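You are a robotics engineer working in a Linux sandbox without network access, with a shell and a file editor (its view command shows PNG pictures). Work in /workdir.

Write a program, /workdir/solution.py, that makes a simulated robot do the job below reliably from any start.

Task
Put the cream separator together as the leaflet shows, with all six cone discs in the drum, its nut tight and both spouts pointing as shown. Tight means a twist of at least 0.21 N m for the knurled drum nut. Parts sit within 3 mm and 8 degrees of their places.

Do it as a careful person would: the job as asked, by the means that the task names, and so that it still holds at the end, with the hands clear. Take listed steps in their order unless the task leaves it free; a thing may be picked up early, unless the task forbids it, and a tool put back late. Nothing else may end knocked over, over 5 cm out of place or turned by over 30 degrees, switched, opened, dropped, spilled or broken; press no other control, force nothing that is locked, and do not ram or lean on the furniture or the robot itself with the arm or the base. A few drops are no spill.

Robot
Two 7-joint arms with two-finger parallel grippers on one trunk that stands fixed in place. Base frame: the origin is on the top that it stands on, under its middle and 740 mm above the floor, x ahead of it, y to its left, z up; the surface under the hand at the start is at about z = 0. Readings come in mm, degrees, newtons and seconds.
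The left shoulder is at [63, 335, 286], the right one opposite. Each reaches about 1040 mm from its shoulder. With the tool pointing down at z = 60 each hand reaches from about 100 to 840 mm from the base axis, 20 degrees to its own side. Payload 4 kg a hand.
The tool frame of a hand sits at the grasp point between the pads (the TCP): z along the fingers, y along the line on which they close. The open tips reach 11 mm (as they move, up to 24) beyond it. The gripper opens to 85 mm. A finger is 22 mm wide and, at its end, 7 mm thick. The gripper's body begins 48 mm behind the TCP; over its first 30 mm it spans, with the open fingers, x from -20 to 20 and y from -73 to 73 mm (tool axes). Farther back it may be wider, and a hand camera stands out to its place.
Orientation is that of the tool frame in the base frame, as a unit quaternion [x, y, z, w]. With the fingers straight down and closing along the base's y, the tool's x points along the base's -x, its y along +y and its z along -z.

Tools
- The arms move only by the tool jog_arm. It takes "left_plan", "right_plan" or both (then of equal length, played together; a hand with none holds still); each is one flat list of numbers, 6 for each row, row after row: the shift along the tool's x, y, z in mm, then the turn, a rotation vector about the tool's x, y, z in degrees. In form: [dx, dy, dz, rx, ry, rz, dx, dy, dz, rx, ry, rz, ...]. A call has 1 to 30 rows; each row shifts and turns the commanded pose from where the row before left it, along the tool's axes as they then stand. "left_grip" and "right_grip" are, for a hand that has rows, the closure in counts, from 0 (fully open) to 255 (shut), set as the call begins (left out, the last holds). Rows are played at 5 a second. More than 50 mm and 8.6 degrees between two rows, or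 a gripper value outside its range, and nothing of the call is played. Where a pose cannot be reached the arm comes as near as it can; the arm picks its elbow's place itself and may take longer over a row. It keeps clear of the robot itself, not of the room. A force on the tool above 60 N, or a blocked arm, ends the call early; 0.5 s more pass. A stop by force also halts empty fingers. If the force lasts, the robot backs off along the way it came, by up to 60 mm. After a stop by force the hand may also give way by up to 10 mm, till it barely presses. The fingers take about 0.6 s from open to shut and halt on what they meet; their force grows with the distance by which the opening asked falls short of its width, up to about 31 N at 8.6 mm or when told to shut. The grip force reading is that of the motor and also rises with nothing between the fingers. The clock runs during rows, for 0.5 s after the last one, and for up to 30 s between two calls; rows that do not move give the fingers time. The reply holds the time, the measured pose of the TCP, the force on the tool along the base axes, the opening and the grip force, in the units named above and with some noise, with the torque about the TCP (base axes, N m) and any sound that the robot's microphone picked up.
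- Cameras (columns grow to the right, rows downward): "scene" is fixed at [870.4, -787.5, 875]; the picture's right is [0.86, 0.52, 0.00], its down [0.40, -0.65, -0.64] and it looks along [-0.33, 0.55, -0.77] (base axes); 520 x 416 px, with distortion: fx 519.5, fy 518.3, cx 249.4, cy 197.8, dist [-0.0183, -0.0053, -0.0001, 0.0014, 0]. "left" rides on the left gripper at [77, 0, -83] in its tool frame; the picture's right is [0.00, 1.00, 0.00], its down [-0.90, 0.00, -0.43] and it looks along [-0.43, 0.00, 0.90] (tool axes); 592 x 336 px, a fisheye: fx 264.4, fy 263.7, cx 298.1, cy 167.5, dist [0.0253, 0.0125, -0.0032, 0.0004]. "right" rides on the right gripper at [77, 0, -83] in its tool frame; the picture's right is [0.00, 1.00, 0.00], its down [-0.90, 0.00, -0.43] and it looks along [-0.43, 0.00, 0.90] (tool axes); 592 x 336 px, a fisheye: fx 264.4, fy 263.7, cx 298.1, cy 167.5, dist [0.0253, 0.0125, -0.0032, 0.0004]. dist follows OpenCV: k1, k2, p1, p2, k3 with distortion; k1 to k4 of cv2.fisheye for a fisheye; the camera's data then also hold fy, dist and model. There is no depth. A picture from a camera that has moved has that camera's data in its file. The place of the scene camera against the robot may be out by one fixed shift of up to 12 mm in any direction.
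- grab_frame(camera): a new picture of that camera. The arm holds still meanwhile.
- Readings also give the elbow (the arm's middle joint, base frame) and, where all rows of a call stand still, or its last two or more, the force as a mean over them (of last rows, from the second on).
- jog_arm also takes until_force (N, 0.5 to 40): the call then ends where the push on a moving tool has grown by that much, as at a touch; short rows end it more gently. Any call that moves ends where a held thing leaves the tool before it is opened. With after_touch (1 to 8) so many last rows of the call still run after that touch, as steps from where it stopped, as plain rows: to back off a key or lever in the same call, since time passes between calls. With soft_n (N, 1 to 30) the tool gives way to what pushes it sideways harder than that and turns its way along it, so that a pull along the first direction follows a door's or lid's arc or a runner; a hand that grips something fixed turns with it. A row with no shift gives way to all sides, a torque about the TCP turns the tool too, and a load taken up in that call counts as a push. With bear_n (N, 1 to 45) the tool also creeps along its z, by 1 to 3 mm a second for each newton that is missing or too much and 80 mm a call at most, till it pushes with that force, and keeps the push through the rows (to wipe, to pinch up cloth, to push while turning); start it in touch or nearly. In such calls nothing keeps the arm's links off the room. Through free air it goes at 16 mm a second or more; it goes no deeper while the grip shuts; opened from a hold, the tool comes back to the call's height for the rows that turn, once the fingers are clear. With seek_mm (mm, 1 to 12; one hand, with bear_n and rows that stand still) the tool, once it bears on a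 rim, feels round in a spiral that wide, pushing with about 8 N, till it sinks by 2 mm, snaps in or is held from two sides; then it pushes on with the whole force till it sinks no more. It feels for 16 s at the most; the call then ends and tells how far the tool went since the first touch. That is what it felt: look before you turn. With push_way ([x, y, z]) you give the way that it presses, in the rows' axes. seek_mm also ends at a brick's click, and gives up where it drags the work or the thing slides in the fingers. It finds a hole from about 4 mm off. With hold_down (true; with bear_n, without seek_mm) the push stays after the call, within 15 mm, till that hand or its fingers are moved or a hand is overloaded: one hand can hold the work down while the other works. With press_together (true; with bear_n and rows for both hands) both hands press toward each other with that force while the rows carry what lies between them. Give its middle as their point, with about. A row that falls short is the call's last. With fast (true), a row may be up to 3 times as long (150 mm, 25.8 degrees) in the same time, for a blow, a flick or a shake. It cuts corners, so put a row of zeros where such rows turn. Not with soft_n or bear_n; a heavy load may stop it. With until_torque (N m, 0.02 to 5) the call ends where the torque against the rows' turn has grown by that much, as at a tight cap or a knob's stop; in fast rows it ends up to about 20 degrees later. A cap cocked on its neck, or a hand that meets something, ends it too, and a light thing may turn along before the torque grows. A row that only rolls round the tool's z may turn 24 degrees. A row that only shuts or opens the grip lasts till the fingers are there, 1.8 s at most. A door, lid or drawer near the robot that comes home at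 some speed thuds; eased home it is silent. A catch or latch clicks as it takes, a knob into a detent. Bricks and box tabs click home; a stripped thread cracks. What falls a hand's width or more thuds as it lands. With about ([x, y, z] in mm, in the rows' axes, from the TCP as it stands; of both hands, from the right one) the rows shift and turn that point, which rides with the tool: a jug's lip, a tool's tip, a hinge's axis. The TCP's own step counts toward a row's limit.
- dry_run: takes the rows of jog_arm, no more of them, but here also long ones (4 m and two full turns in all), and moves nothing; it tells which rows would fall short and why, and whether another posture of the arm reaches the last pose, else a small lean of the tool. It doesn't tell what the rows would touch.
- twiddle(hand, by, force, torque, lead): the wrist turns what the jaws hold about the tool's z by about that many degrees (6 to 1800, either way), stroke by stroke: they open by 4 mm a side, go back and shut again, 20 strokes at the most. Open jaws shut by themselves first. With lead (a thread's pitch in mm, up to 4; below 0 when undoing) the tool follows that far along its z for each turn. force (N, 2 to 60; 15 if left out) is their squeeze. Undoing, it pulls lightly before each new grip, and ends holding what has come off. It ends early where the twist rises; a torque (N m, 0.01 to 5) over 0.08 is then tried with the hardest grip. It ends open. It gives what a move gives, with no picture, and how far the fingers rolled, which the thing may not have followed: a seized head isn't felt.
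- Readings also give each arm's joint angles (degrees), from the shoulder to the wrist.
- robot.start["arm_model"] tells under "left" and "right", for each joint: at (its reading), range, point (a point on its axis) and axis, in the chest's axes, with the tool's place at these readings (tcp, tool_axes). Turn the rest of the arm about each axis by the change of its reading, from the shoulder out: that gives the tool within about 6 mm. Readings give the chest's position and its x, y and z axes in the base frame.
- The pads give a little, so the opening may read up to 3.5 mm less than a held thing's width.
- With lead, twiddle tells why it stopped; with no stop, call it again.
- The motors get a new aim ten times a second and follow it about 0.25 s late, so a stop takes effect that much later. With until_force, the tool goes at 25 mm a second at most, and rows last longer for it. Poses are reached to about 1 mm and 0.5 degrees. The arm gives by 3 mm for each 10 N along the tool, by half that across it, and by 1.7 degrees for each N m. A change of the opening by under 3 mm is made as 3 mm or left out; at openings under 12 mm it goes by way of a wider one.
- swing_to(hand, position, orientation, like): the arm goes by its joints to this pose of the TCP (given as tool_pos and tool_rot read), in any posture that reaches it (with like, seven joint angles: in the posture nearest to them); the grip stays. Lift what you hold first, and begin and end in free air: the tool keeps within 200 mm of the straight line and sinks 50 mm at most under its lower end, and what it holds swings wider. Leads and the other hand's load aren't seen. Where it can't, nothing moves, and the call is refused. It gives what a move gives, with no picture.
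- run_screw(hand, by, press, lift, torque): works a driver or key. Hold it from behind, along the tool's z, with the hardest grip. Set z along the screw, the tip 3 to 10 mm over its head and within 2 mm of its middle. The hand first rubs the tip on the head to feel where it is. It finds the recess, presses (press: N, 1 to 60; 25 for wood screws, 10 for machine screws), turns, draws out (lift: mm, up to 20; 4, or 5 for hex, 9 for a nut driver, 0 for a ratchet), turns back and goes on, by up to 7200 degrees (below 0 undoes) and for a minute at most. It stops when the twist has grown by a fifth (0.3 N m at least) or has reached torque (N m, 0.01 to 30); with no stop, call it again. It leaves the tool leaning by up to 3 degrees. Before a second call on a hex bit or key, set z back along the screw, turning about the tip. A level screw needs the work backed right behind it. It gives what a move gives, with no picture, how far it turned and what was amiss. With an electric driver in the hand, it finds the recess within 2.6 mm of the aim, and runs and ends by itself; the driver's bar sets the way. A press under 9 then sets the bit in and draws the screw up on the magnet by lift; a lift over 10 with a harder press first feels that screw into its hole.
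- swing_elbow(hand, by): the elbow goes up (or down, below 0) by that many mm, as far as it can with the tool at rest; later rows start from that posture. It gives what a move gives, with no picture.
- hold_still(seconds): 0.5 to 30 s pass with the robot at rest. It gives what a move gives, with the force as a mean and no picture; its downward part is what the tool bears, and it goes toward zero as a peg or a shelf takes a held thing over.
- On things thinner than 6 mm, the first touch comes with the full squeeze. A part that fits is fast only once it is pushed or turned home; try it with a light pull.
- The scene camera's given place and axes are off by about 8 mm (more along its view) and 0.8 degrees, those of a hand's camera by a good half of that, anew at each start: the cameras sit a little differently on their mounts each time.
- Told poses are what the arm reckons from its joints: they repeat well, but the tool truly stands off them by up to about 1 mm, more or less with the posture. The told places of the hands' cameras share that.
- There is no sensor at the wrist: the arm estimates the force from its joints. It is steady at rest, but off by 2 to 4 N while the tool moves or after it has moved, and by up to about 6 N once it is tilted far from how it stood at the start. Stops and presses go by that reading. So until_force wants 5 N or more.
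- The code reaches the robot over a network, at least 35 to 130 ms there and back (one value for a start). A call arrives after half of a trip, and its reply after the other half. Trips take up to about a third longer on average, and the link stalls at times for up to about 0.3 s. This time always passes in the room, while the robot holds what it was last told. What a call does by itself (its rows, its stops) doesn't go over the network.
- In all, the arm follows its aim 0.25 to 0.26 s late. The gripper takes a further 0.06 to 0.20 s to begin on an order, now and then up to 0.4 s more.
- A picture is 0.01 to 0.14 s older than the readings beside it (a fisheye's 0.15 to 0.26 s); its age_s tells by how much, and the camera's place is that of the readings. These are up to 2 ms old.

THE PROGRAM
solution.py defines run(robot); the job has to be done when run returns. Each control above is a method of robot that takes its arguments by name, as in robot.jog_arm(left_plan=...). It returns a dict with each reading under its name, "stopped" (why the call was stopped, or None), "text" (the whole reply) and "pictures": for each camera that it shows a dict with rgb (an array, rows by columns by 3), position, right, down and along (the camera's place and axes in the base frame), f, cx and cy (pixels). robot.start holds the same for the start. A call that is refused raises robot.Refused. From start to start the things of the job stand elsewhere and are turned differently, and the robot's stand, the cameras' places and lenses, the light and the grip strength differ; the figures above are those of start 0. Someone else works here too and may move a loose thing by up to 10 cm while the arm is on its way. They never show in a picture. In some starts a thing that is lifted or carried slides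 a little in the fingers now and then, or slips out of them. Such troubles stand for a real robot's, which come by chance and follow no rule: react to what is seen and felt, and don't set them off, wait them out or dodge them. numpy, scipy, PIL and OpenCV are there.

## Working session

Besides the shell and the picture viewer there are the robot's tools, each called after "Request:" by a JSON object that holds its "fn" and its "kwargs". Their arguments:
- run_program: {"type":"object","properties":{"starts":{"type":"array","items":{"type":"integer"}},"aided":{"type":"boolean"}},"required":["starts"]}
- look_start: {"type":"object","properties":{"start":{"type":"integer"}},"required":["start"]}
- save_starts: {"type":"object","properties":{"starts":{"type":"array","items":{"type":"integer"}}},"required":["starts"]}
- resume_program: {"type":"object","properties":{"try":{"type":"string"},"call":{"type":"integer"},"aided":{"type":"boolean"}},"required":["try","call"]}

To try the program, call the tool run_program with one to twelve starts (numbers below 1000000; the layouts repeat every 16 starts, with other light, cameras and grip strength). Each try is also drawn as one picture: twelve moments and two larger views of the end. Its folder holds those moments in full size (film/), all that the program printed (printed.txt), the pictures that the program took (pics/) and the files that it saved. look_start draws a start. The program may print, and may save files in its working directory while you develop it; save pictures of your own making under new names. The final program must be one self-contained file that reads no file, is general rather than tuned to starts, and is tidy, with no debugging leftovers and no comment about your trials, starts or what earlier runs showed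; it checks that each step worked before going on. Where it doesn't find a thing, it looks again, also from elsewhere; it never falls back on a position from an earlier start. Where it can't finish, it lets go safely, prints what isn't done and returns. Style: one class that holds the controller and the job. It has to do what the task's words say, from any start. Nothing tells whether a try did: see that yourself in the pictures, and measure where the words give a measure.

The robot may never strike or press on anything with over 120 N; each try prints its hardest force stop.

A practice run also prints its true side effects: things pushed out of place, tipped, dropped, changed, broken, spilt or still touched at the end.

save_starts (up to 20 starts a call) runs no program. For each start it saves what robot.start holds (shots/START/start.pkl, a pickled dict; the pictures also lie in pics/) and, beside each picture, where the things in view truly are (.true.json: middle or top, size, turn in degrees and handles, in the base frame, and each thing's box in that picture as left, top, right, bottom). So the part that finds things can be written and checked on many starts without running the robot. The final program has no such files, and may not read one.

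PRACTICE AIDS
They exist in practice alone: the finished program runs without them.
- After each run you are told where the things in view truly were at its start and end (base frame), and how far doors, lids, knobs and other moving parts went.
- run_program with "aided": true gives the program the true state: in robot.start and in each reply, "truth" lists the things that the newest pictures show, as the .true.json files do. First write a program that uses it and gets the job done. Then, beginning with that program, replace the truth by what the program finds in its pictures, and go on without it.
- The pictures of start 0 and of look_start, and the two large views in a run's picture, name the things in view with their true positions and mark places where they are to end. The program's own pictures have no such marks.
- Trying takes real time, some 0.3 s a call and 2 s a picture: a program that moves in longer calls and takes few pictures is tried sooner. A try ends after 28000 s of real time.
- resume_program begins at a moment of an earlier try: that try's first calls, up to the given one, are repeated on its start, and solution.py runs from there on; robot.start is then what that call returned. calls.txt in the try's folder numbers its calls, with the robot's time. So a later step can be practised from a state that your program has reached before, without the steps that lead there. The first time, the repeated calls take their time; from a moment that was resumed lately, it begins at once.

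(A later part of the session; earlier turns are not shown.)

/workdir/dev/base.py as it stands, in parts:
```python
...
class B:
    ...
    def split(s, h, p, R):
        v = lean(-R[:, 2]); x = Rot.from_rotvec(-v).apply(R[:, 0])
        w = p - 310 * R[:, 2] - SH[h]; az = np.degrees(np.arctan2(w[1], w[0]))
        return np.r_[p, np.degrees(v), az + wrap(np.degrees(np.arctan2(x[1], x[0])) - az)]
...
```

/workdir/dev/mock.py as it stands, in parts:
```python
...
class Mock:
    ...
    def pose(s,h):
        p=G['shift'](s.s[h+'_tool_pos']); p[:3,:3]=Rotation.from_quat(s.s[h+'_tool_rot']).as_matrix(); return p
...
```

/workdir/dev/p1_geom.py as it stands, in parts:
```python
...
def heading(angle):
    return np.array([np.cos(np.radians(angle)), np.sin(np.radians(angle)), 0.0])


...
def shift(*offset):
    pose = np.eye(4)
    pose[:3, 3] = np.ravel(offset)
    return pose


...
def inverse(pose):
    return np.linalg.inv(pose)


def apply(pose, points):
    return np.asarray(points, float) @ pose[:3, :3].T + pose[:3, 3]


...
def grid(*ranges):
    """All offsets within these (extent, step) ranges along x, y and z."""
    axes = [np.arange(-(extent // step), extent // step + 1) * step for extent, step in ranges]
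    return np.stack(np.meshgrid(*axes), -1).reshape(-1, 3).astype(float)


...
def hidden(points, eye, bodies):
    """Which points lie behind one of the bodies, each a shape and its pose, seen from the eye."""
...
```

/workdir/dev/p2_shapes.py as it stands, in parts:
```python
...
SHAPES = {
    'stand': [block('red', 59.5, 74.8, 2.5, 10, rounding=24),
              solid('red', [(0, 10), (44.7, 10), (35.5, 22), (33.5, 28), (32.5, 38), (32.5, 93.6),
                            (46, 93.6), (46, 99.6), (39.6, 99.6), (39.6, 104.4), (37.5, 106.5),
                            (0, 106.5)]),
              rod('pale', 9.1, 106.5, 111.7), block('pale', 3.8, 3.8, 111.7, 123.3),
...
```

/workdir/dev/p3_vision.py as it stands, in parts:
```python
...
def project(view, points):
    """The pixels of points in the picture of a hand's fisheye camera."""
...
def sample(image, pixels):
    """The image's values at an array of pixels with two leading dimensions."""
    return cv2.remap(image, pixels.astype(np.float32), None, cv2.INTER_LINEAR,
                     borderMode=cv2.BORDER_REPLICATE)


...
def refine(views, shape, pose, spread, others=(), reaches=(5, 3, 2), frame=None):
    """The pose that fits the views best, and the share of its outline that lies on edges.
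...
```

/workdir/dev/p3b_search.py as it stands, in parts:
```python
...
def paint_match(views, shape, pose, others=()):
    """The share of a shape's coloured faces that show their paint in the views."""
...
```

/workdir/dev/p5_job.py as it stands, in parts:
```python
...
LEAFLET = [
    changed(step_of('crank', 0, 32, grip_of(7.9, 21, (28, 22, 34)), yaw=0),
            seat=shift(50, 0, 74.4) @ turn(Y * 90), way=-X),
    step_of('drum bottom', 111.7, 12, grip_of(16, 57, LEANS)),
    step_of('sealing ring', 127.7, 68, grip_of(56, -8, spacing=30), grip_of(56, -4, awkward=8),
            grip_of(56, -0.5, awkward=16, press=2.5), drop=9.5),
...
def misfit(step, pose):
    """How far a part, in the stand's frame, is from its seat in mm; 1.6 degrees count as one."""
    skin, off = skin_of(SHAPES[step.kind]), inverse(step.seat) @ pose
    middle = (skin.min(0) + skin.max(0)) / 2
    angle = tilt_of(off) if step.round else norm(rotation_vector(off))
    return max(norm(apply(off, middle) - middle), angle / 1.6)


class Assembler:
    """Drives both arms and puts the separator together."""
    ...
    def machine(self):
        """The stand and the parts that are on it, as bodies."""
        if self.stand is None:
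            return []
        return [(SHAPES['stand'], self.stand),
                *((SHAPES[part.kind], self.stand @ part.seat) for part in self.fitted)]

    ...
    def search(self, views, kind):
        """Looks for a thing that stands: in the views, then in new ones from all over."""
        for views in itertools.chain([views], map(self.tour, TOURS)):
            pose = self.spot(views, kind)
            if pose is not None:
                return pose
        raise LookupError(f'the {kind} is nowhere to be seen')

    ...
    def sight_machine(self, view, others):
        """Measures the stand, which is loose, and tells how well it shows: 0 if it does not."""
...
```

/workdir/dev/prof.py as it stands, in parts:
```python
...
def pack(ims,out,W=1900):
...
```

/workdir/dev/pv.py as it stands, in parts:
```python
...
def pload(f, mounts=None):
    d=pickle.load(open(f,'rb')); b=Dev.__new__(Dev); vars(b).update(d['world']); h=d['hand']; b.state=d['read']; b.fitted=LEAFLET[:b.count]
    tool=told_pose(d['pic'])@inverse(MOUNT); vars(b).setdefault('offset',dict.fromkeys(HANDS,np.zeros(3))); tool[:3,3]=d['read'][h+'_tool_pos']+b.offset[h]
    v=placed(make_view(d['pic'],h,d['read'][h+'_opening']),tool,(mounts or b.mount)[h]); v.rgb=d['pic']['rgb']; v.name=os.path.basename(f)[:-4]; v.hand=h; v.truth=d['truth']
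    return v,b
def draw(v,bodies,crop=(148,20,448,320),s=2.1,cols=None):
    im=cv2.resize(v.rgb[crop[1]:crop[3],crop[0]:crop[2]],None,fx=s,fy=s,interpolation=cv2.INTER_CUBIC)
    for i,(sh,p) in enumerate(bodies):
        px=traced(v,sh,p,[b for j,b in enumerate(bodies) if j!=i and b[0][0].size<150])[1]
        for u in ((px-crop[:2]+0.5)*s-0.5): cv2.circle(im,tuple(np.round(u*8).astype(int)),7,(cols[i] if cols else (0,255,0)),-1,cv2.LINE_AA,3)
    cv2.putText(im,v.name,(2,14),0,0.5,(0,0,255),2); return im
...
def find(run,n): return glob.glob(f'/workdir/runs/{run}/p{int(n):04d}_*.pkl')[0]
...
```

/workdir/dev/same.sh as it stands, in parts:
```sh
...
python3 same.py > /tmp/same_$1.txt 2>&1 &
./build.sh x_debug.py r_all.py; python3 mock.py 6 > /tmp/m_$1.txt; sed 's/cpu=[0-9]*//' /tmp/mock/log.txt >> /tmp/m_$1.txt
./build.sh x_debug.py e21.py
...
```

```bash
cd /workdir/dev; export OMP_NUM_THREADS=1 OPENBLAS_NUM_THREADS=1; cat > t54.py <<'E'
exec(open('/workdir/dev/pv.py').read().split("if __name__")[0])
ims=[]
for a in sys.argv[1:]:
    run,a=a.split(':')
    v,b=pload(find(run,a))
    c=project(v,b.stand[:3,3]+Z*135).round().astype(int); h=70
    crop=(max(c[0]-h,0),max(c[1]-h,0),max(c[0]-h,0)+2*h,max(c[1]-h,0)+2*h)
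    ims.append(draw(v,[],crop=crop,s=3))
pack(ims,'/workdir/v/a.png')
E
python3 t54.py 055_start151:78 055_start162:75 055_start163:69 055_start164:70 055_start168:76 055_start165:81 055_start165:115 055_start167:84 055_start166:90; cat p2_shapes.py | sed -n 1,200p
```

```text
# ---------------------------------------------------------------------------------- the parts

def cup(paint, height, floor=()):
    """The wall that both spouts and the float chamber share: a skirt below and a lip on top."""
    return solid(paint, [(40.3, 0), (43.7, 0), (43.7, height - 6), (39.7, height - 6),
                         (39.7, height - 1), (39.2, height - 0.4), (36.2, height - 0.4),
                         (36.2, height - 10), (40.3, height - 10), *floor])


def pipe(paint, height):
    return rod(paint, 7.9, 0, 59.5, at=(42, 0, height), axis=(1, 0, -0.18))


SHAPES = {
    'stand': [block('red', 59.5, 74.8, 2.5, 10, rounding=24),
              solid('red', [(0, 10), (44.7, 10), (35.5, 22), (33.5, 28), (32.5, 38), (32.5, 93.6),
                            (46, 93.6), (46, 99.6), (39.6, 99.6), (39.6, 104.4), (37.5, 106.5),
                            (0, 106.5)]),
              rod('pale', 9.1, 106.5, 111.7), block('pale', 3.8, 3.8, 111.7, 123.3),
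              rod('red', 16, 28, 50, at=(0, 0, 74.4), axis=X),
              block('pale', 4.3, 4.3, 50, 81.8, at=(0, 0, 74.4), axis=X)],
    'crank': [block('red', 10.5, 10.5, 0, 24.7, rounding=1.3),
              block('red', 25.6, 6.8, 17, 24.8, at=(36.2, 0, 0)),
              solid('black', [(0, 24.8), (6.6, 24.8), (10.7, 31.5), (10.7, 63.8), (6.7, 69),
                              (0, 69)], at=(54, 0, 0))],
    'drum bottom': [solid('pale', [(0, 0), (15, 0), (15, 8), (29, 8), (29, 16), (11, 18),
                                   (11, 31.5), (8, 31.5), (8, 79.7), (6, 83), (0, 83)])],
    'sealing ring': [solid('black', [(24, 0), (29, 0), (29, 4), (24, 4)])],
    'cone disc': [solid('pale', [(22, 0), (24, 0), (24, 1.8), (12.6, 16), (8.6, 16), (8.6, 13.5),
                                  (11, 13.5)])],
    'drum hood': [solid('pale', [(26, 0), (29.1, 0), (29.1, 28.8), (15.6, 45.3), (15.6, 49.2),
                                  (8.6, 49.2), (8.6, 45), (12, 45), (26, 27)])],
    'drum nut': [solid('yellow', [(8.3, 0), (14.1, 0), (14.1, 12), (8.3, 12)])],
    'skim milk spout': [cup('blue', 68), pipe('blue', 43.6)],
    'cream spout': [cup('yellow', 42, [(40.3, 14), (17.9, 27), (17.9, 25), (40.3, 12)]),
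                    pipe('yellow', 20)],
    'float chamber': [cup('pale', 42, [(40.3, 11.7), (26.9, 11.7), (26.9, 16.7), (23, 16.7),
                                        (23, 11.7), (0, 11.7), (0, 9), (40.3, 9)])],
    'float': [solid('red', [(0, 0), (19, 0), (22, 2.6), (22, 10.8), (5.7, 12.4), (5.7, 27),
                            (4.5, 28), (0, 28)])],
    'milk tank': [solid('pale', [(40.3, 0), (43.6, 0), (43.6, 8.6), (66.5, 43.5), (70.3, 53),
                                  (74, 85), (70.6, 85), (67.2, 54), (63.5, 44.5), (42.1, 11.7),
                                  (0, 11.7), (0, 9), (40.3, 9)]),
                  solid('pale', [(5.8, 11.7), (10, 11.7), (10, 29), (5.8, 29)])],
    'tap': [solid('black', [(0, 74.7), (7, 74.7), (10.8, 77.7), (10.8, 90.8), (8.8, 92.8),
                            (0, 92.8)]),
            rod('pale', 4.7, 0, 74.7)],
    'plinth': [rod('wood', 26.2, -12, 0)],
    'holder': [rod('wood', 14.2, 0, 22)],
    'peg': [solid('wood', [(0, -11), (14, -11), (14, 0), (7.5, 0), (7.5, 23), (0, 23)])],
    'rack': [block('wood', 160, 125, 0, 10, rounding=12)],
    'tray': [block('wood', 165, 155, 0, 10, rounding=12)],
    'leaflet': [block('pale', 160, 210, -1, 0, at=(-93, 0, 131), axis=(131, 0, 93))],
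}
ON_RACK = [('rack', np.eye(4)),
           *((kind, shift(-40, 0, 22)) for kind in ('plinth', 'sealing ring')),
           *((kind, shift(-120, 85, 10)) for kind in ('holder', 'tap')),
           *((kind, shift(x, y, 21)) for x in (40, 120) for y in (85, 0, -85)
             for kind in ('peg', 'cone disc'))]
SHAPES['full rack'] = merged((SHAPES[kind], pose) for kind, pose in ON_RACK)
BOARDS, POSTS = ('rack', 'tray'), ('plinth', 'holder', 'peg')
FIXTURES = ('stand', 'full rack', 'tray', 'leaflet')


def tip_reach(opening):
    """How far the fingertips stand beyond the tool's centre point at this opening."""
    return np.sqrt(57.15 ** 2 - (opening / 2 - 5) ** 2) - 32.5


PAD = block('black', 11, 3.35, -36.4, 0, rounding=0.3)
KNUCKLE = block('black', 20, 18, -70, -27)


def fingers(tool, opening, piece=PAD):
    """Both pads, or both knuckles, as bodies."""
    aside = opening / 2 + piece.core[1] + piece.profile[1, 0] + (0.3 if piece is PAD else 2)
    return [([piece], tool @ shift(0, side * aside, tip_reach(opening))) for side in (-1, 1)]
```

View /workdir/v/a.png

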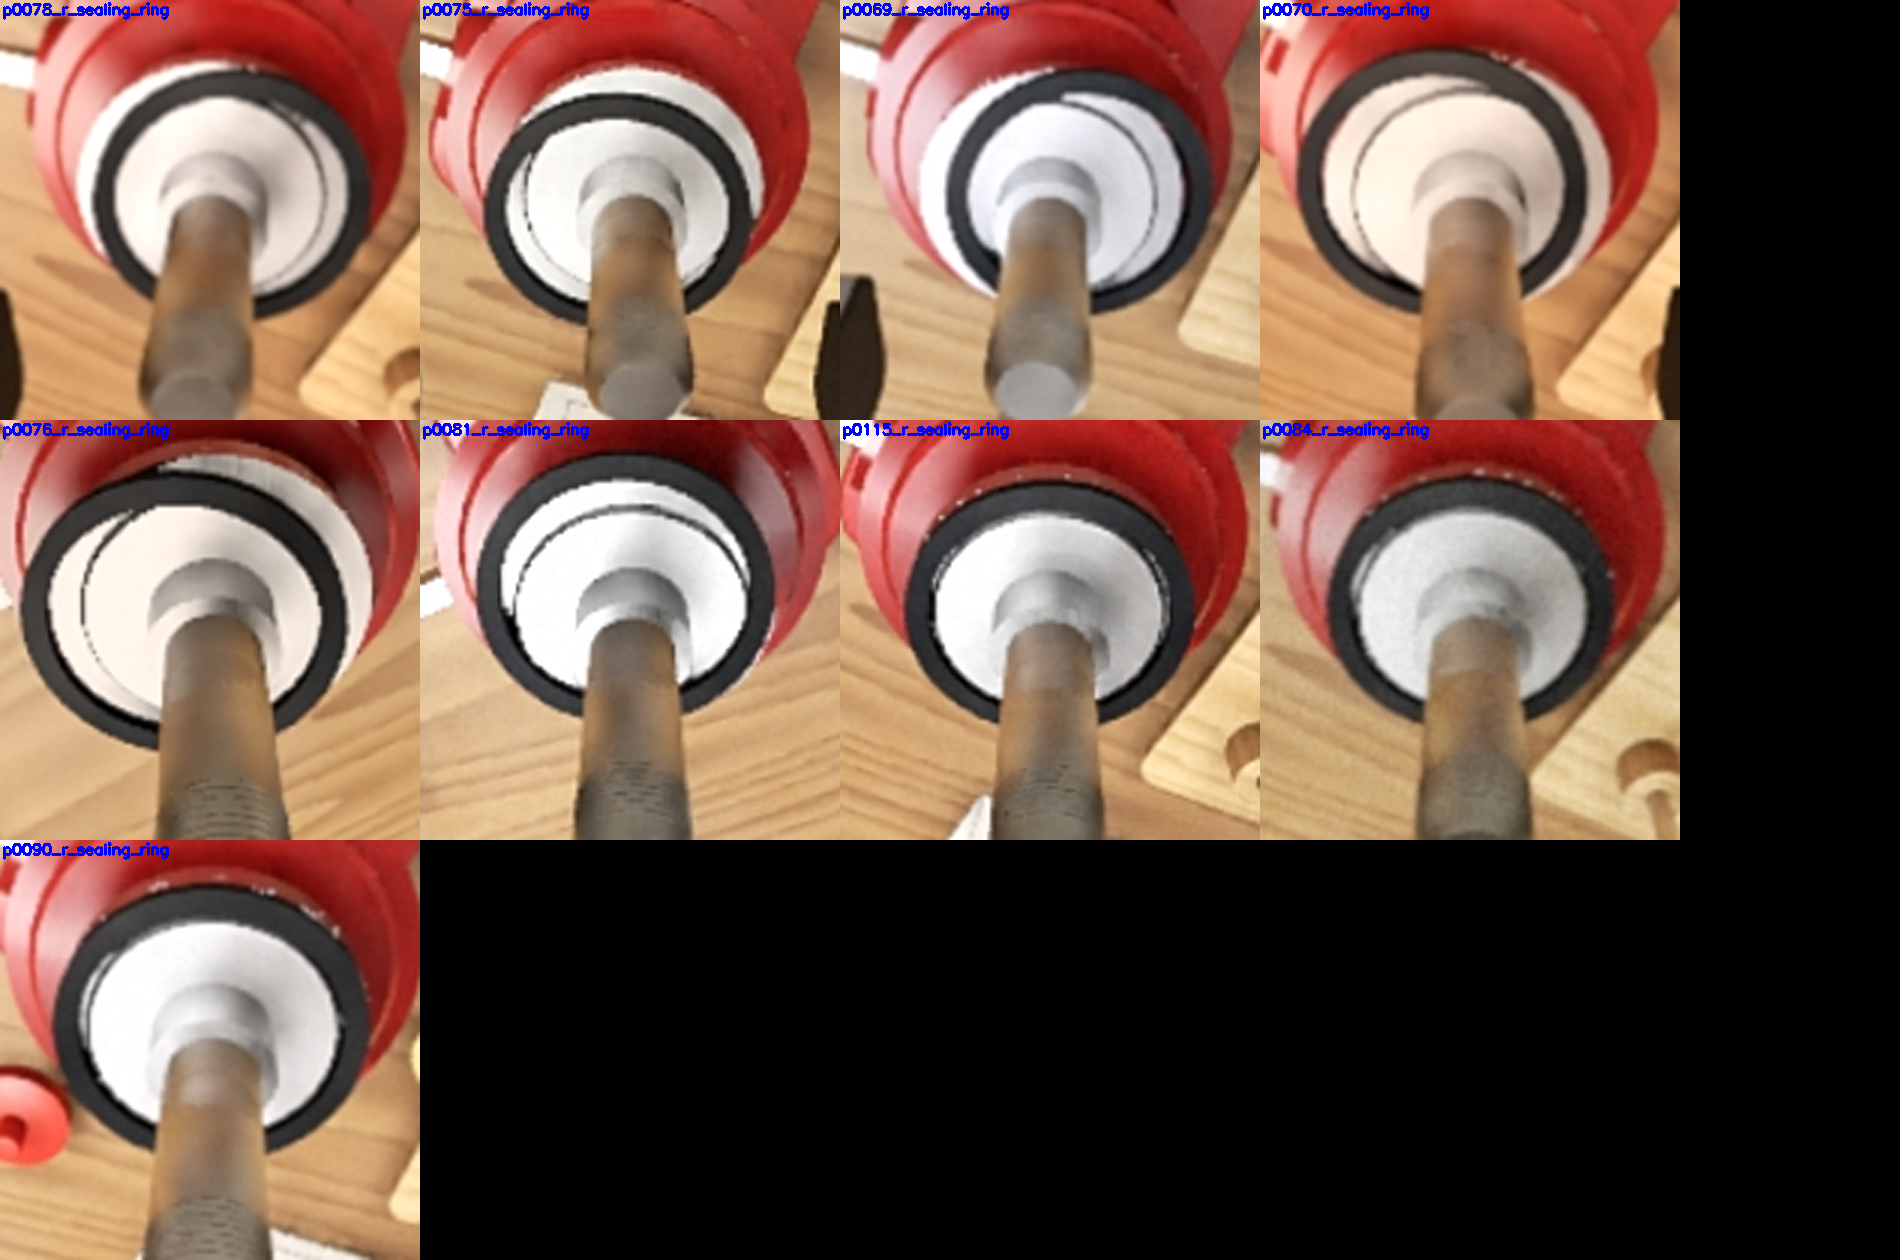

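```bash
cd /workdir/dev; cat p3b_search.py; cat p1_geom.py | sed -n 1,400p | grep -n "^def \|^[A-Z_]* =" 
```

```text
# ---------------------------------------------------------------------------------- searching

DIRECTIONS = 8
PAINTS = ('red', 'blue', 'yellow', 'black', 'pale')
FLAT, TIPPED = (4, 4, 0.3, 0.03, 0.03, 5), (4, 4, 1.5, 3, 3, 5)
CELL, MAP_CORNER, MAP_SIZE = 2, np.array([130, -760]), (340, 710)


def cells_of(points):
    return tuple(np.clip((points[:, :2] - MAP_CORNER) / CELL + 0.5, 0,
                         np.subtract(MAP_SIZE, 1)).astype(int).T)


def height_map(bodies, margin):
    """The height of the bodies over the table top, each grown sideways by the margin."""
    heights = np.zeros(MAP_SIZE, np.float32)
    for shape, pose in bodies:
        points = apply(pose, skin_of(shape))
        np.maximum.at(heights, cells_of(points), points[:, 2])
    size = 2 * round(margin / CELL) + 1
    return cv2.dilate(heights, cv2.getStructuringElement(cv2.MORPH_ELLIPSE, (size, size)))


def headroom(heights, tool, points):
    """How far the points, which ride with the tool, stay above everything beneath them."""
    points = apply(tool, points)
    return (points[:, 2] - heights[cells_of(points)]).min()


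def tones(image):
    """Redness, blueness and brightness on a scale that the exposure only shifts."""
    red, green, blue = np.moveaxis(np.log(image + 8), -1, 0)
    return np.stack([red - green, blue - green, (red + green + blue) / 3], -1)


def paint_shares(view, colours):
    """How much these colours look like each of the paints, against the wood round them."""
    red, blue, bright = np.moveaxis(tones(colours) - view.wood, -1, 0)
    shares = [np.minimum(red - 0.08, blue + red + 0.05 - 0.15) / 0.15,
              np.minimum(blue - 0.15, -red - 0.1) / 0.1,
              np.minimum((-blue - 0.08) / 0.15, (0.15 - red) / 0.1),
              np.minimum((-bright - 0.45) / 0.4, (0.4 - np.abs(red)) / 0.2),
              np.minimum(blue - 0.04, 0.02 - red) / 0.07 * (bright > -0.1) * (red > -0.2)]
    return np.clip(shares, 0, 1)


def open_pixels(view, bodies, boards):
    """Which pixels show neither the camera's own hand, nor a body, nor a board's edge."""
    mask = np.ones(view.image.shape[:2], np.uint8)
    for group, margin in ((view.hand_bodies, 11), (bodies, 5)):
        for shape, pose in group:
            for piece in shape:
                pixels = project(view, apply(pose, skin_of([piece])[::3])).astype(np.int32)
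                cv2.fillConvexPoly(mask, cv2.convexHull(pixels), 0)
        mask = cv2.erode(mask, np.ones((margin, margin), np.uint8))
    for (piece,), pose in boards:
        edges = project(view, apply(pose @ piece.pose, piece.creases))
        cv2.polylines(mask, list(edges.round().astype(np.int32)), True, 0, 3)
    return mask


def layers_of(views, bodies, boards=()):
    """A function that gives, for a height, maps of the edges and paints that would lie there.

    The bodies and the boards' edges are known already, and are left out.
    """
    xs, ys = (corner + CELL * np.arange(size) for corner, size in zip(MAP_CORNER, MAP_SIZE))
    masks = [open_pixels(view, bodies, boards) for view in views]
    angles = np.arange(DIRECTIONS)[:, None, None] * np.float32(2 * np.pi / DIRECTIONS)

    @functools.cache
    def layer(height):
        total = np.zeros((DIRECTIONS + len(PAINTS), len(xs), len(ys)), np.float32)
        weights = np.full(total.shape[1:], 0.01, np.float32)
        for view, mask in zip(views, masks):
            near = slice(*np.searchsorted(ys, view.pose[1, 3] + np.array([-330, 330])))
            if near.stop - near.start < 3:
                continue
            points = np.stack(np.meshgrid(xs, ys[near], [height], indexing='ij'), -1)[:, :, 0]
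            pixels = project(view, points)
            weight = unit(view.pose[:3, 3] - points)[..., 2] ** 4
            weight *= in_picture(view, pixels) * sample(mask, pixels)
            plan = sample(view.image, pixels)
            gx, gy = (cv2.Sobel(plan, -1, 1 - k, k, scale=1 / 8) for k in (1, 0))
            xx, yy, xy = ((a * b).sum(2) for a, b in ((gx, gx), (gy, gy), (gx, gy)))
            squared = (xx + yy) / 2 + (xx - yy) / 2 * np.cos(angles) + xy * np.sin(angles)
            across = np.sqrt(np.abs(squared))
            excess = np.maximum(across - np.roll(across, DIRECTIONS // 2, axis=0), 0) ** 2
            edges = [e - cv2.blur(e, (11, 11)) for e in excess / (excess + 8 ** 2)]
            total[:, :, near] += weight * np.concatenate([edges, paint_shares(view, plan)])
            weights[:, near] += weight
        return (total / weights * 100).astype(np.int8)

    return layer


def painted(shape, pose, eye, others=()):
    """Points on a shape's coloured faces that the eye sees, and the numbers of their paints."""
    points, paints = [np.zeros((0, 3))], []
    for piece in shape:
        if piece.paint in PAINTS:
            spots, normals = surface(piece, pose, 150)
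            spots = spots[(unit(eye - spots) * normals).sum(1) > 0.3]
            points.append(spots[~hidden(spots, eye, [(shape, pose), *others])][:25])
            paints += [PAINTS.index(piece.paint)] * len(points[-1])
    return np.vstack(points), np.array(paints, int)


def overlap(*offset):
    """The part of the map that is still on it after a shift back by so many cells."""
    return tuple(slice(max(k, 0), size + min(k, 0)) for k, size in zip(offset, MAP_SIZE))


def candidates(layer, shape, attitudes, free, count=8):
    """The likeliest poses of a shape in the free cells of the map.

    Each attitude is a pose at the origin and the yaws by which it is tried.
    """
    best, which, poses = np.full(MAP_SIZE, -1, np.float32), np.zeros(MAP_SIZE, int), []
    for rest, yaws in attitudes:
        eye = apply(rest, shape[0].middle) + 3000 * Z
        edges, directions = (
            np.vstack([a[::len(a) // 70 + 1] for a in arrays])
            for arrays in zip(*(outline([piece], rest, eye, [(shape, rest)]) for piece in shape)))
        spots, paints = painted(shape, rest, eye)
        for yaw in yaws:
            normals = np.round((bearing(directions.T) + yaw + 90) / 180 * DIRECTIONS).astype(int)
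            score = np.zeros(MAP_SIZE, np.float32)
            for points, maps, weight in ((edges, normals % DIRECTIONS, 1),
                                         (spots, paints + DIRECTIONS, 0.2)):
                total = np.zeros(MAP_SIZE, np.int16)
                cells = np.round(apply(turn(Z * yaw), points) / (CELL, CELL, 5)).astype(int)
                for (i, j, level), k in zip(cells, maps):
                    total[overlap(-i, -j)] += layer(5 * level)[k][overlap(i, j)]
                score += total * np.float32(weight / max(len(points), 1))
            which[score > best] = len(poses)
            best = np.maximum(best, score)
            poses.append(turn(Z * yaw) @ rest)
    best[~free] = -1
    for _ in range(count):
        row, column = (int(c) for c in np.unravel_index(best.argmax(), MAP_SIZE))
        yield shift(*(MAP_CORNER + (row * CELL, column * CELL)), 0) @ poses[which[row, column]]
        cv2.circle(best, (column, row), 10, -1, -1)


def paint_match(views, shape, pose, others=()):
    """The share of a shape's coloured faces that show their paint in the views."""
    shares = []
    for view in views:
        points, paints = painted(shape, pose, view.pose[:3, 3], [*others, *view.hand_bodies])
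        pixels = project(view, points)
        seen = in_picture(view, pixels)
        if seen.any():
            colours = sample(view.image, pixels[None, seen])[0]
            shares += list(paint_shares(view, colours)[paints[seen], np.arange(seen.sum())])
    return np.mean(shares) if shares else 0.0


def own_up(pose):
    """The direction of that axis of a thing which points upward."""
    axis = np.abs(pose[2, :3]).argmax()
    return pose[:3, axis] * np.sign(pose[2, axis])


def resting(kind, pose, floor=0):
    return raised(pose, floor - apply(pose, skin_of(SHAPES[kind]))[:, 2].min())


def attitudes(kind):
    """The ways in which a thing may stand on the table or on a board, as candidates wants them."""
    level, all_round = np.eye(4), range(0, 360, 6)
    if kind in FIXTURES:
        return [(level, all_round if kind == 'stand' else np.arange(-15, 15.1, 1.5))]
    if kind == 'crank' or 'spout' in kind:
        lying = turn(X * 90 * (kind == 'crank'))
        return [(resting(kind, lying, floor), all_round) for floor in (0, 10)]
    skin = skin_of(SHAPES[kind])
    foot = np.hypot(*skin[skin[:, 2] < 0.1, :2].T).max()
    tilts = np.degrees(np.arcsin(np.minimum(10 / foot / np.array([2.6, 1.8, 1.25]), 0.55)))
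    return [*((resting(kind, level, floor), [0]) for floor in (0, 10)),
            *((resting(kind, turn(Y * tilt)), range(0, 360, 45)) for tilt in tilts)]


def rests(shape, pose, ground):
    """The ways in which a shape can rest about there: as given, level, or over a board's edge."""
    skin = skin_of(shape)
    pivot = apply(pose, skin.mean(0))

    def lowered(attitude):
        return raised(attitude, -headroom(ground, attitude, skin))

    level = lowered(turn(swing(own_up(pose), Z), pivot) @ pose)
    found = [pose] + [level] * bool(np.abs(level - pose).max() > 0.6 or is_tipped(pose))
    points = apply(level, skin)
    borne = points[:, 2] < ground[cells_of(points)] + 6
    if points[:, 2].min() > 0.5 and not ground[cells_of(points)].all():
        away = unit((pivot - points[borne].mean(0)) * (1, 1, 0))
        for tilt in range(2, 40, 2):
            tipped = lowered(turn(np.cross(Z, away) * tilt, pivot) @ level)
            if apply(tipped, skin)[:, 2].min() < 0.5:
                return [*found, tipped]
    return found


def is_tipped(pose):
    return angle_between(own_up(pose), Z) > 1


def nearest_views(views, pose, count=2):
    return sorted(views, key=lambda view: norm((view.pose - pose)[:2, 3]))[:count]


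def other_attitudes(views, kind, guess, others):
    """The three likeliest poses of a thing about where a guess has it, in whatever attitude."""
    shape, offsets = SHAPES[kind], grid((15, 1.5), (15, 1.5), (0, 1))
    middle, nearest = skin_of(shape).mean(0), nearest_views(views, guess)
    poses = [turn(Z * yaw) @ rest for rest, yaws in attitudes(kind) for yaw in yaws]
    poses = [shift(apply(guess - pose, middle) * (1, 1, 0)) @ pose for pose in poses]
    poses = sorted(poses, key=lambda pose: norm(rotation_vector(inverse(guess) @ pose)))[:26]
    scores = np.array([slide(nearest, shape, pose, offsets, others) for pose in poses])
    return [shift(offsets[scores[k].argmax()]) @ poses[k] for k in np.argsort(-scores.max(1))[:3]]


def best_of(*fits):
    return max(fits, key=lambda fit: fit[1])


def ranked(fits):
    return sorted(fits, key=lambda fit: -fit[1])


def rated(views, shape, pose, spread, others, reaches=(4, 3, 2)):
    """The refined pose, and a score that counts its paints as well as its edges."""
    pose, score = refine(views, shape, pose, spread, others, reaches)
    return pose, score + 0.2 * paint_match(views, shape, pose, others)


def best_fit(views, kind, guesses, ground, others):
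    """The pose near one of the guesses in which a thing fits the views best, and its score."""
    shape, fits = SHAPES[kind], []
    for guess in guesses:
        nearest = nearest_views(views, guess)
        for pose in [guess] if kind in FIXTURES else rests(shape, guess, ground):
            tipped = is_tipped(pose)
            pose, score = rated(nearest, shape, pose, TIPPED if tipped else FLAT, others)
            if tipped:
                beneath = ground[cells_of(apply(pose, skin_of(shape) * 1.15))]
                score -= 0.03 if np.ptp(beneath) > 5 else 0.1
            fits.append((pose, score))
    return best_of(*fits)


def nudged(views, shape, pose, others, offsets, turns=((0, 0, 0),), about=None, toll=0):
    """The best of the poses that one of the turns and one of the offsets give.

    about: the point about which it turns, if not its origin. toll: what each mm of offset costs.
    """
    poses = [turn(vector, pose[:3, 3] if about is None else about) @ pose for vector in turns]
    scores = np.array([slide(views, shape, turned, offsets, others) for turned in poses])
    which, where = np.unravel_index((scores - toll * norm(offsets)).argmax(), scores.shape)
    return shift(offsets[where]) @ poses[which]


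def aimed(views, kind, pose, others):
    """A spout's pose, turned about its axis so that its pipe fits best, and how well that shows."""
    body, piece = SHAPES[kind]
    others, near = [([body], pose), *others], grid((1.5, 0.75), (1.5, 0.75), (0, 1))

    def merit(turned):
        return (slide(views, [piece], turned, near, others).max()
                + paint_match(views, [piece], turned, others))

    pose = max((pose @ turn(Z * yaw) for yaw in range(0, 360, 3)), key=merit)
    spread = (0.1, 0.1, 0.5, 0.1, 0.1, 3)
    pose, score = refine(views, [piece], pose, spread, others, (4, 3, 2), pose)
    share = paint_match(views, [piece], pose, others)
    return pose, score + 0.2 * share if share > 0.18 else share
21:def dot(a, b):
25:def norm(v):
29:def unit(v):
33:def wrap(angle):
37:def heading(angle):
41:def bearing(v):
45:def angle_between(a, b):
49:def shift(*offset):
55:def turn(vector, about=(0, 0, 0)):
63:def rotation_vector(pose):
67:def swing(a, b):
75:def inverse(pose):
79:def apply(pose, points):
83:def tilt_of(pose):
87:def grid(*ranges):
93:def pointing_down(yaw):
100:def changed(record, **fields):
104:def solid(paint, profile, core=(0, 0), at=(0, 0, 0), axis=Z):
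154:def rod(paint, radius, low, high, **where):
158:def block(paint, half_x, half_y, low, high, rounding=0.8, **where):
162:def inside(piece, points):
171:def hidden(points, eye, bodies):
189:def outline(shape, pose, eye, others=()):
212:def merged(bodies):
218:def skin_of(shape):
222:def gap(shape, pose, other):
228:def raised(pose, height):
232:def surface(piece, pose, count):
```

```bash
cd /workdir/dev; cat p3c_fallen.py; sed -n '/^def hidden/,/^def outline/p' p1_geom.py
```

```text
# ---------------------------------------------------------------------------------- fallen parts

TILTS_AT_REST = {'crank': (90, -90), 'drum bottom': (0, 30, 108), 'sealing ring': (0, 22),
                 'cone disc': (0, 35, 126, 150, 180), 'drum hood': (0, 90, 126, 180),
                 'drum nut': (0, 90), 'float': (0, 20, 134), 'milk tank': (0, 20, 61, 180),
                 'tap': (85,)}
REVERSIBLE = ('sealing ring', 'drum nut')
ANYHOW = (5, 5, 4, 10, 10, 10)


def main_body(kind):
    """A part's shape without a pipe, if it has one."""
    return SHAPES[kind][:1] if 'spout' in kind else SHAPES[kind]


def middle_of(kind, pose):
    return apply(pose, skin_of(main_body(kind)).mean(0))


def fallen_attitudes(kind):
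    """The ways in which a part may lie after a fall, as candidates wants them."""
    spacing = 6 if kind in ('crank', 'drum bottom', 'tap') else 15
    centred = shift(-middle_of(kind, np.eye(4)))
    return [(resting(kind, turn(X * tilt) @ centred, floor),
             range(0, 360, spacing if tilt % 180 else 360))
            for tilt in TILTS_AT_REST.get(kind, (0, 20, 90, 160, 180)) for floor in (0, 10)]


def all_attitudes(kind):
    """Attitudes of a part whose axis points evenly in all directions."""
    if kind == 'crank':
        return [turn(Z * yaw) @ turn(X * side) for side in (90, -90) for yaw in range(0, 360, 6)]
    heights = np.linspace(1, -1, 200)[:101 if kind in REVERSIBLE else None]
    return [turn(swing(Z, np.sqrt(1 - z * z) * heading(137.5 * k) + z * Z))
            for k, z in enumerate(heights)]


def softened(view):
    gradients = [1.8 * cv2.GaussianBlur(gradient, (0, 0), 1.5) for gradient in view.gradients]
    return changed(view, gradients=gradients)


def rough_poses(views, kind, place, extent, supports):
    """For each attitude, where a part fits best near a place, lying on one of the height maps."""
    shape, views, fits = main_body(kind), [softened(view) for view in views], []
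    skin = np.random.default_rng(0).permutation(skin_of(shape))[:250]
    across = grid(*[(extent, 2 if extent < 15 else 3)] * 2, (0, 1))
    for attitude in all_attitudes(kind):
        pose = shift(place * (1, 1, 0)) @ attitude @ shift(-skin.mean(0))
        points = (apply(pose, skin) + across[:, None]).reshape(-1, 3)
        lifts = [(heights[cells_of(points)] - points[:, 2]).reshape(len(across), -1).max(1).round()
                 for heights in supports]
        offsets = np.unique(np.vstack([across + np.outer(lift, Z) for lift in lifts]), axis=0)
        level = Z * np.median(offsets[:, 2])
        scores = slide(views, shape, shift(level) @ pose, offsets - level)
        fits.append((shift(offsets[scores.argmax()]) @ pose, scores.max()))
    return [pose for pose, _ in ranked(fits)]


def credibility(views, shape, pose, others):
    """From 0, for a pose that the views don't cover or that is a known twin's, to 1."""
    for other, place in others:
        least = 2.3 if place[2, 3] > 100 else 10
        if other is shape and norm((pose - place)[:3, 3]) < least:
            return 0
    shares = [len(traced(view, shape, pose, others)[0])
              / len(outline(shape, pose, view.pose[:3, 3])[0]) for view in views]
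    return min(1.7 * np.mean(shares), 1)


def showing_through(views, shape, pose, others):
    """How clearly the outlines of known bodies show where a part in this pose would cover them."""
    strengths = [np.zeros(40)]
    for view, (other, place) in itertools.product(views, others):
        if norm((place - pose)[:2, 3]) < 150:
            rest = [body for body in others if body[1] is not place]
            edges = edges_near(view, other, place, 1, rest)
            if edges:
                covered = hidden(edges.points, view.pose[:3, 3], [(shape, pose)])
                strengths.append(edges.strength.max(1)[covered])
    return np.concatenate(strengths).mean()


def fit_anyhow(views, kind, place, extent, supports, others):
    """The pose near a place, in any attitude, in which a part fits best, and its score."""
    def fitted(shape, poses, reaches):
        skin, fits = skin_of(shape)[::3], []
        for pose in poses:
            pose, score = rated(views, shape, pose, ANYHOW, others, reaches)
            sunk = -max(headroom(heights, pose, skin) for heights in supports)
            score *= credibility(views, shape, pose, others)
            fits.append((pose, score - 0.04 * max(sunk - 2.5, 0)))
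        return ranked(fits)

    body = main_body(kind)
    flip = turn(X * 180, Z * skin_of(body)[:, 2].max() / 2)
    fits = fitted(body, rough_poses(views, kind, place, extent, supports)[:24], (6, 4, 3))
    poses = [pose for pose, _ in fits[:4]]
    fits = fitted(body, poses + [pose @ flip for pose in poses[:2]], (4, 3, 2))
    if 'spout' in kind:
        poses = [aimed(views[:2], kind, pose, others)[0] for pose, _ in fits]
        fits = fitted(SHAPES[kind], poses, (3, 2))
    pose, score = fits[0]
    return pose @ flip if kind in REVERSIBLE and pose[2, 2] < 0 else pose, score
def hidden(points, eye, bodies):
    """Which points lie behind one of the bodies, each a shape and its pose, seen from the eye."""
    covered = np.zeros(len(points), bool)
    rays = unit(eye - points)
    for shape, pose in bodies:
        for piece in shape:
            offset = apply(pose, piece.middle) - points
            abreast = dot(offset, rays)
            half_chord = np.sqrt((piece.size ** 2 - dot(offset, offset) + abreast ** 2).clip(0))
            near = np.flatnonzero((half_chord > 0) & (abreast + half_chord > 1) & ~covered)
            if len(near):
                steps = np.linspace(np.maximum(abreast - half_chord, 1)[near],
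                                    (abreast + half_chord)[near], int(piece.size) + 8).T
                march = points[near, None] + steps[..., None] * rays[near, None]
                covered[near] = inside(piece, apply(inverse(pose @ piece.pose), march)).any(1)
    return covered


def outline(shape, pose, eye, others=()):
```

```bash
cd /workdir/dev; export OMP_NUM_THREADS=1 OPENBLAS_NUM_THREADS=1; cat > t55.py <<'E'
exec(open('/workdir/dev/pv.py').read().split("if __name__")[0])
import re
def darkest(views, pose, others):
    offsets, total = grid((12, 0.5), (12, 0.5), (0, 1)), 0
    face = apply(pose, np.array([r * heading(a) + 4 * Z for r in (25, 28) for a in range(0, 360, 6)]))
    for view in views:
        seen = face[~hidden(face, view.pose[:3, 3], [*others, *view.hand_bodies])]
        total = total + sample(view.image, project(view, seen[:, None] + offsets)).max(2).sum(0)
    return shift(offsets[total.argmin()]) @ pose
step=[s for s in LEAFLET if s.kind=='sealing ring'][0]; ims=[]
for run in sorted(sum((glob.glob(f'/workdir/runs/{r}_start*') for r in sys.argv[1:]),[])):
    L=[l for l in open(run+'/log.txt') if l.startswith('  check') and 'sealing_ring' in l]
    for l in L if '055' in run else L[-1:]:
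        n=re.search(r'p(\d{4})_',l).group(1); v,b=pload(find(os.path.basename(run),n))
        b.fitted=[s for s in LEAFLET[:2] if s.kind!='crank' or '055' not in run]
        shape=SHAPES['sealing ring']; b.sight_machine=Assembler.sight_machine.__get__(b); b.sight_machine(v,[(shape,b.stand@step.seat)])
        seat=b.stand@step.seat; others=b.machine()
        g=darkest([v],seat,others); p,sc=refine([v],shape,g,(1,1,2,2,2,4),others,(4,3,2),g)
        print(os.path.basename(run),n,'dark',(g-seat)[:2,3].round(1),'fit',(p-seat)[:3,3].round(1),f'sc {sc:.2f} paint {paint_match([v],shape,p,others):.2f} nominal {paint_match([v],shape,seat,others):.2f} misfit {misfit(step,inverse(b.stand)@p):.1f}', 'old', re.search(r'misfit (\S+)',l).group(1), (re.search(r"T\[[^\]]*\]",l) or [''])[0], p[:2,3].round(0))
        c=project(v,b.stand[:3,3]+Z*130).round().astype(int); h=60
        im=draw(v,[],crop=(max(c[0]-h,0),max(c[1]-h,0),max(c[0]-h,0)+2*h,max(c[1]-h,0)+2*h),s=1.7); cv2.putText(im,run[-3:],(2,200),0,0.6,(0,0,255),2); ims.append(im)
pack(ims,'/workdir/v/a.png')
E
python3 t55.py 055; python3 t55.py 046 049 054
```

```text
055_start151 0078 dark [ 1.5 -3.5] fit [ 1.5 -3.7  0.6] sc 0.65 paint 0.83 nominal 0.33 misfit 4.1 old 1.2 T[524.0, -90.0, 131.0] [521. -90.]
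055_start162 0075 dark [-4.5  1.5] fit [-4.8  1.5  0.4] sc 0.72 paint 0.94 nominal 0.39 misfit 5.0 old 0.7 T[515.0, -184.0, 131.0] [ 515. -185.]
055_start163 0069 dark [ 4. -6.] fit [ 3.8 -6.1  0.9] sc 0.67 paint 0.88 nominal 0.07 misfit 7.3 old 2.1 T[514.0, -198.0, 131.0] [ 513. -198.]
055_start164 0070 dark [0. 6.] fit [-0.5  5.7  0.6] sc 0.69 paint 0.96 nominal 0.39 misfit 5.8 old 0.8 T[519.0, -80.0, 131.0] [519. -81.]
055_start165 0081 dark [ 6. -1.] fit [ 5.8 -0.8  1.8] sc 0.69 paint 0.78 nominal 0.55 misfit 6.2 old 5.2 T[515.0, -90.0, 131.0] [515. -91.]
055_start165 0090 dark [ 5.  -0.5] fit [ 4.8 -0.4  1.7] sc 0.69 paint 0.77 nominal 0.68 misfit 5.2 old 4.6 T[514.0, -90.0, 131.0] [514. -90.]
055_start165 0099 dark [ 4.5 -1.5] fit [ 4.5 -1.2  2. ] sc 0.72 paint 0.82 nominal 0.71 misfit 5.2 old 4.7 T[514.0, -91.0, 131.0] [514. -91.]
055_start165 0108 dark [ 4.5 -1.5] fit [ 4.6 -1.3  2. ] sc 0.72 paint 0.84 nominal 0.67 misfit 5.3 old 4.5 T[514.0, -91.0, 131.0] [514. -91.]
055_start165 0115 dark [1.5 1. ] fit [0.6 0.6 1.2] sc 0.66 paint 0.88 nominal 0.88 misfit 1.4 old 0.4 T[510.0, -89.0, 130.0] [510. -89.]
055_start166 0083 dark [-0.5  3.5] fit [-0.9  3.7  0.8] sc 0.71 paint 0.74 nominal 0.31 misfit 3.9 old 4.0 T[521.0, -178.0, 131.0] [ 521. -179.]
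055_start166 0090 dark [1.5 0.5] fit [0.4 0.3 0.7] sc 0.62 paint 0.91 nominal 0.95 misfit 0.9 old 0.4 T[521.0, -182.0, 130.0] [ 521. -182.]
055_start167 0077 dark [1. 3.] fit [0.7 3.4 0.9] sc 0.65 paint 0.65 nominal 0.42 misfit 3.6 old 3.7 T[524.0, -83.0, 131.0] [523. -84.]
055_start167 0084 dark [1.5 1. ] fit [0.3 0.8 0.5] sc 0.54 paint 0.87 nominal 0.83 misfit 1.0 old 0.8 T[523.0, -86.0, 130.0] [523. -86.]
055_start168 0076 dark [1.5 4.5] fit [1.  5.1 0.9] sc 0.70 paint 0.87 nominal 0.18 misfit 5.4 old 1.6 T[536.0, -181.0, 131.0] [ 537. -181.]
046_start102 0094 dark [1.5 0. ] fit [ 0.6 -0.3  1. ] sc 0.60 paint 0.92 nominal 0.90 misfit 1.2 old 0.5  [ 522. -182.]
046_start103 0084 dark [ 0.5 -0.5] fit [-0.5 -0.6  0.3] sc 0.62 paint 0.92 nominal 0.91 misfit 0.8 old 0.9  [522. -87.]
046_start104 0097 dark [1.5 1. ] fit [0.4 0.9 0.8] sc 0.59 paint 0.86 nominal 0.85 misfit 1.3 old 0.8  [ 535. -184.]
046_start105 0097 dark [ 0.5 -0.5] fit [-0.4 -0.7 -0. ] sc 0.63 paint 0.83 nominal 0.79 misfit 0.8 old 0.9  [ 517. -185.]
046_start106 0089 dark [1.5 1. ] fit [0.6 0.7 1. ] sc 0.65 paint 0.91 nominal 0.90 misfit 1.4 old 0.5  [521. -85.]
046_start107 0098 dark [1. 0.] fit [ 0.5 -0.3  0.2] sc 0.51 paint 0.88 nominal 0.87 misfit 0.6 old 1.0  [520. -86.]
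046_start108 0088 dark [1.  0.5] fit [0.5 0.  0.5] sc 0.54 paint 0.86 nominal 0.83 misfit 0.7 old 0.3  [529.  15.]
046_start109 0118 dark [1. 1.] fit [0.3 0.9 0.1] sc 0.63 paint 0.89 nominal 0.85 misfit 1.0 old 1.2  [ 520. -185.]
046_start110 0105 dark [ 1.5 -0.5] fit [ 0.5 -0.6  0.4] sc 0.69 paint 0.92 nominal 0.92 misfit 0.9 old 0.7  [ 520. -138.]
046_start111 0095 dark [-1.  0.] fit [-1.6 -0.3 -0.3] sc 0.65 paint 0.94 nominal 0.85 misfit 1.7 old 1.4  [529. -87.]
046_start112 0089 dark [1.  0.5] fit [0.  0.6 0.3] sc 0.59 paint 0.90 nominal 0.89 misfit 0.7 old 0.7  [ 526. -189.]
046_start113 0125 dark [2. 0.] fit [ 1.1 -0.7  0.2] sc 0.60 paint 0.89 nominal 0.69 misfit 1.4 old 1.4  [551. -86.]
049_start114 0095 dark [1. 0.] fit [0.1 0.  0.7] sc 0.65 paint 0.85 nominal 0.82 misfit 0.7 old 0.4  [ 520. -187.]
049_start115 0099 dark [1.5 1. ] fit [0.6 1.1 0.1] sc 0.53 paint 0.86 nominal 0.86 misfit 1.2 old 1.8  [ 511. -190.]
049_start116 0145 dark [1.5 0.5] fit [ 1.1  0.3 -0.3] sc 0.54 paint 0.76 nominal 0.86 misfit 1.2 old 1.6  [521. -87.]
049_start117 0149 dark [1.5 1. ] fit [ 1.1  0.9 -0.1] sc 0.55 paint 0.78 nominal 0.81 misfit 1.4 old 1.7  [511. -89.]
049_start118 0093 dark [0.5 0.5] fit [-0.6  0.3 -0.3] sc 0.59 paint 0.90 nominal 0.97 misfit 0.7 old 1.1  [ 520. -181.]
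049_start119 0115 dark [2. 0.] fit [ 1.  -0.6  0.2] sc 0.64 paint 0.85 nominal 0.81 misfit 1.2 old 1.8  [523. -88.]
049_start120 0099 dark [-0.5 -0.5] fit [-0.9 -0.8  0.2] sc 0.67 paint 0.97 nominal 0.70 misfit 1.3 old 1.2  [ 533. -187.]
049_start121 0096 dark [1. 0.] fit [ 0.2 -0.1  0.7] sc 0.52 paint 0.81 nominal 0.81 misfit 0.7 old 0.3  [ 518. -184.]
049_start122 0093 dark [ 1.5 -0.5] fit [ 0.6 -0.8  0.2] sc 0.69 paint 0.97 nominal 0.84 misfit 1.1 old 1.1  [520. -86.]
049_start123 0174 dark [1. 0.] fit [ 0.1 -0.3  0.4] sc 0.65 paint 0.97 nominal 0.90 misfit 0.5 old 0.9  [520. -86.]
049_start124 0107 dark [0.5 0.5] fit [-0.4  0.3  0.3] sc 0.68 paint 0.88 nominal 0.85 misfit 0.7 old 0.7  [528.  15.]
049_start125 0116 dark [ 1. -1.] fit [ 0.2 -1.1 -1.2] sc 0.61 paint 0.68 nominal 0.53 misfit 1.7 old 1.8  [ 519. -189.]
054_start150 0107 dark [ 0.  -0.5] fit [-1.  -0.4 -0. ] sc 0.57 paint 0.91 nominal 0.85 misfit 1.1 old 1.1  [ 520. -181.]
054_start151 0159 dark [-1.5 -4.5] fit [-2.3 -4.1 -1.2] sc 0.57 paint 0.68 nominal 0.40 misfit 4.9 old 5.1  [517. -90.]
054_start152 0129 dark [ 1. -1.] fit [ 0.2 -1.1  0. ] sc 0.68 paint 0.98 nominal 0.82 misfit 1.1 old 1.1  [ 535. -187.]
054_start153 0094 dark [1.5 0. ] fit [ 0.7 -0.3 -0.2] sc 0.57 paint 0.81 nominal 0.80 misfit 0.8 old 1.2  [ 518. -185.]
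054_start154 0104 dark [0.5 1. ] fit [-0.6  0.6 -0.1] sc 0.66 paint 0.92 nominal 0.76 misfit 0.9 old 1.1  [520. -86.]
054_start155 0103 dark [1.5 0. ] fit [ 0.6 -0.5  0.2] sc 0.66 paint 0.94 nominal 0.85 misfit 0.9 old 0.8  [520. -87.]
054_start156 0096 dark [0. 0.] fit [-0.7 -0.2 -0.1] sc 0.66 paint 0.97 nominal 0.90 misfit 0.8 old 0.8  [527.  14.]
054_start157 0091 dark [ 1.  -0.5] fit [ 0.1 -0.8  0. ] sc 0.63 paint 0.93 nominal 0.90 misfit 0.9 old 0.9  [ 520. -187.]
054_start158 0102 dark [1.  0.5] fit [0.  0.6 0.1] sc 0.55 paint 0.85 nominal 0.87 misfit 0.6 old 0.7  [ 518. -136.]
054_start159 0102 dark [1.5 0.5] fit [0.6 0.6 0. ] sc 0.50 paint 0.73 nominal 0.84 misfit 0.8 old 1.0  [530. -87.]
054_start160 0119 dark [1.  0.5] fit [0.  0.5 0.4] sc 0.61 paint 0.93 nominal 0.92 misfit 0.6 old 0.5  [ 526. -189.]
054_start161 0106 dark [ 1. -1.] fit [ 0.6 -1.3  0.6] sc 0.65 paint 0.97 nominal 0.78 misfit 1.5 old 1.4  [551. -86.]
```

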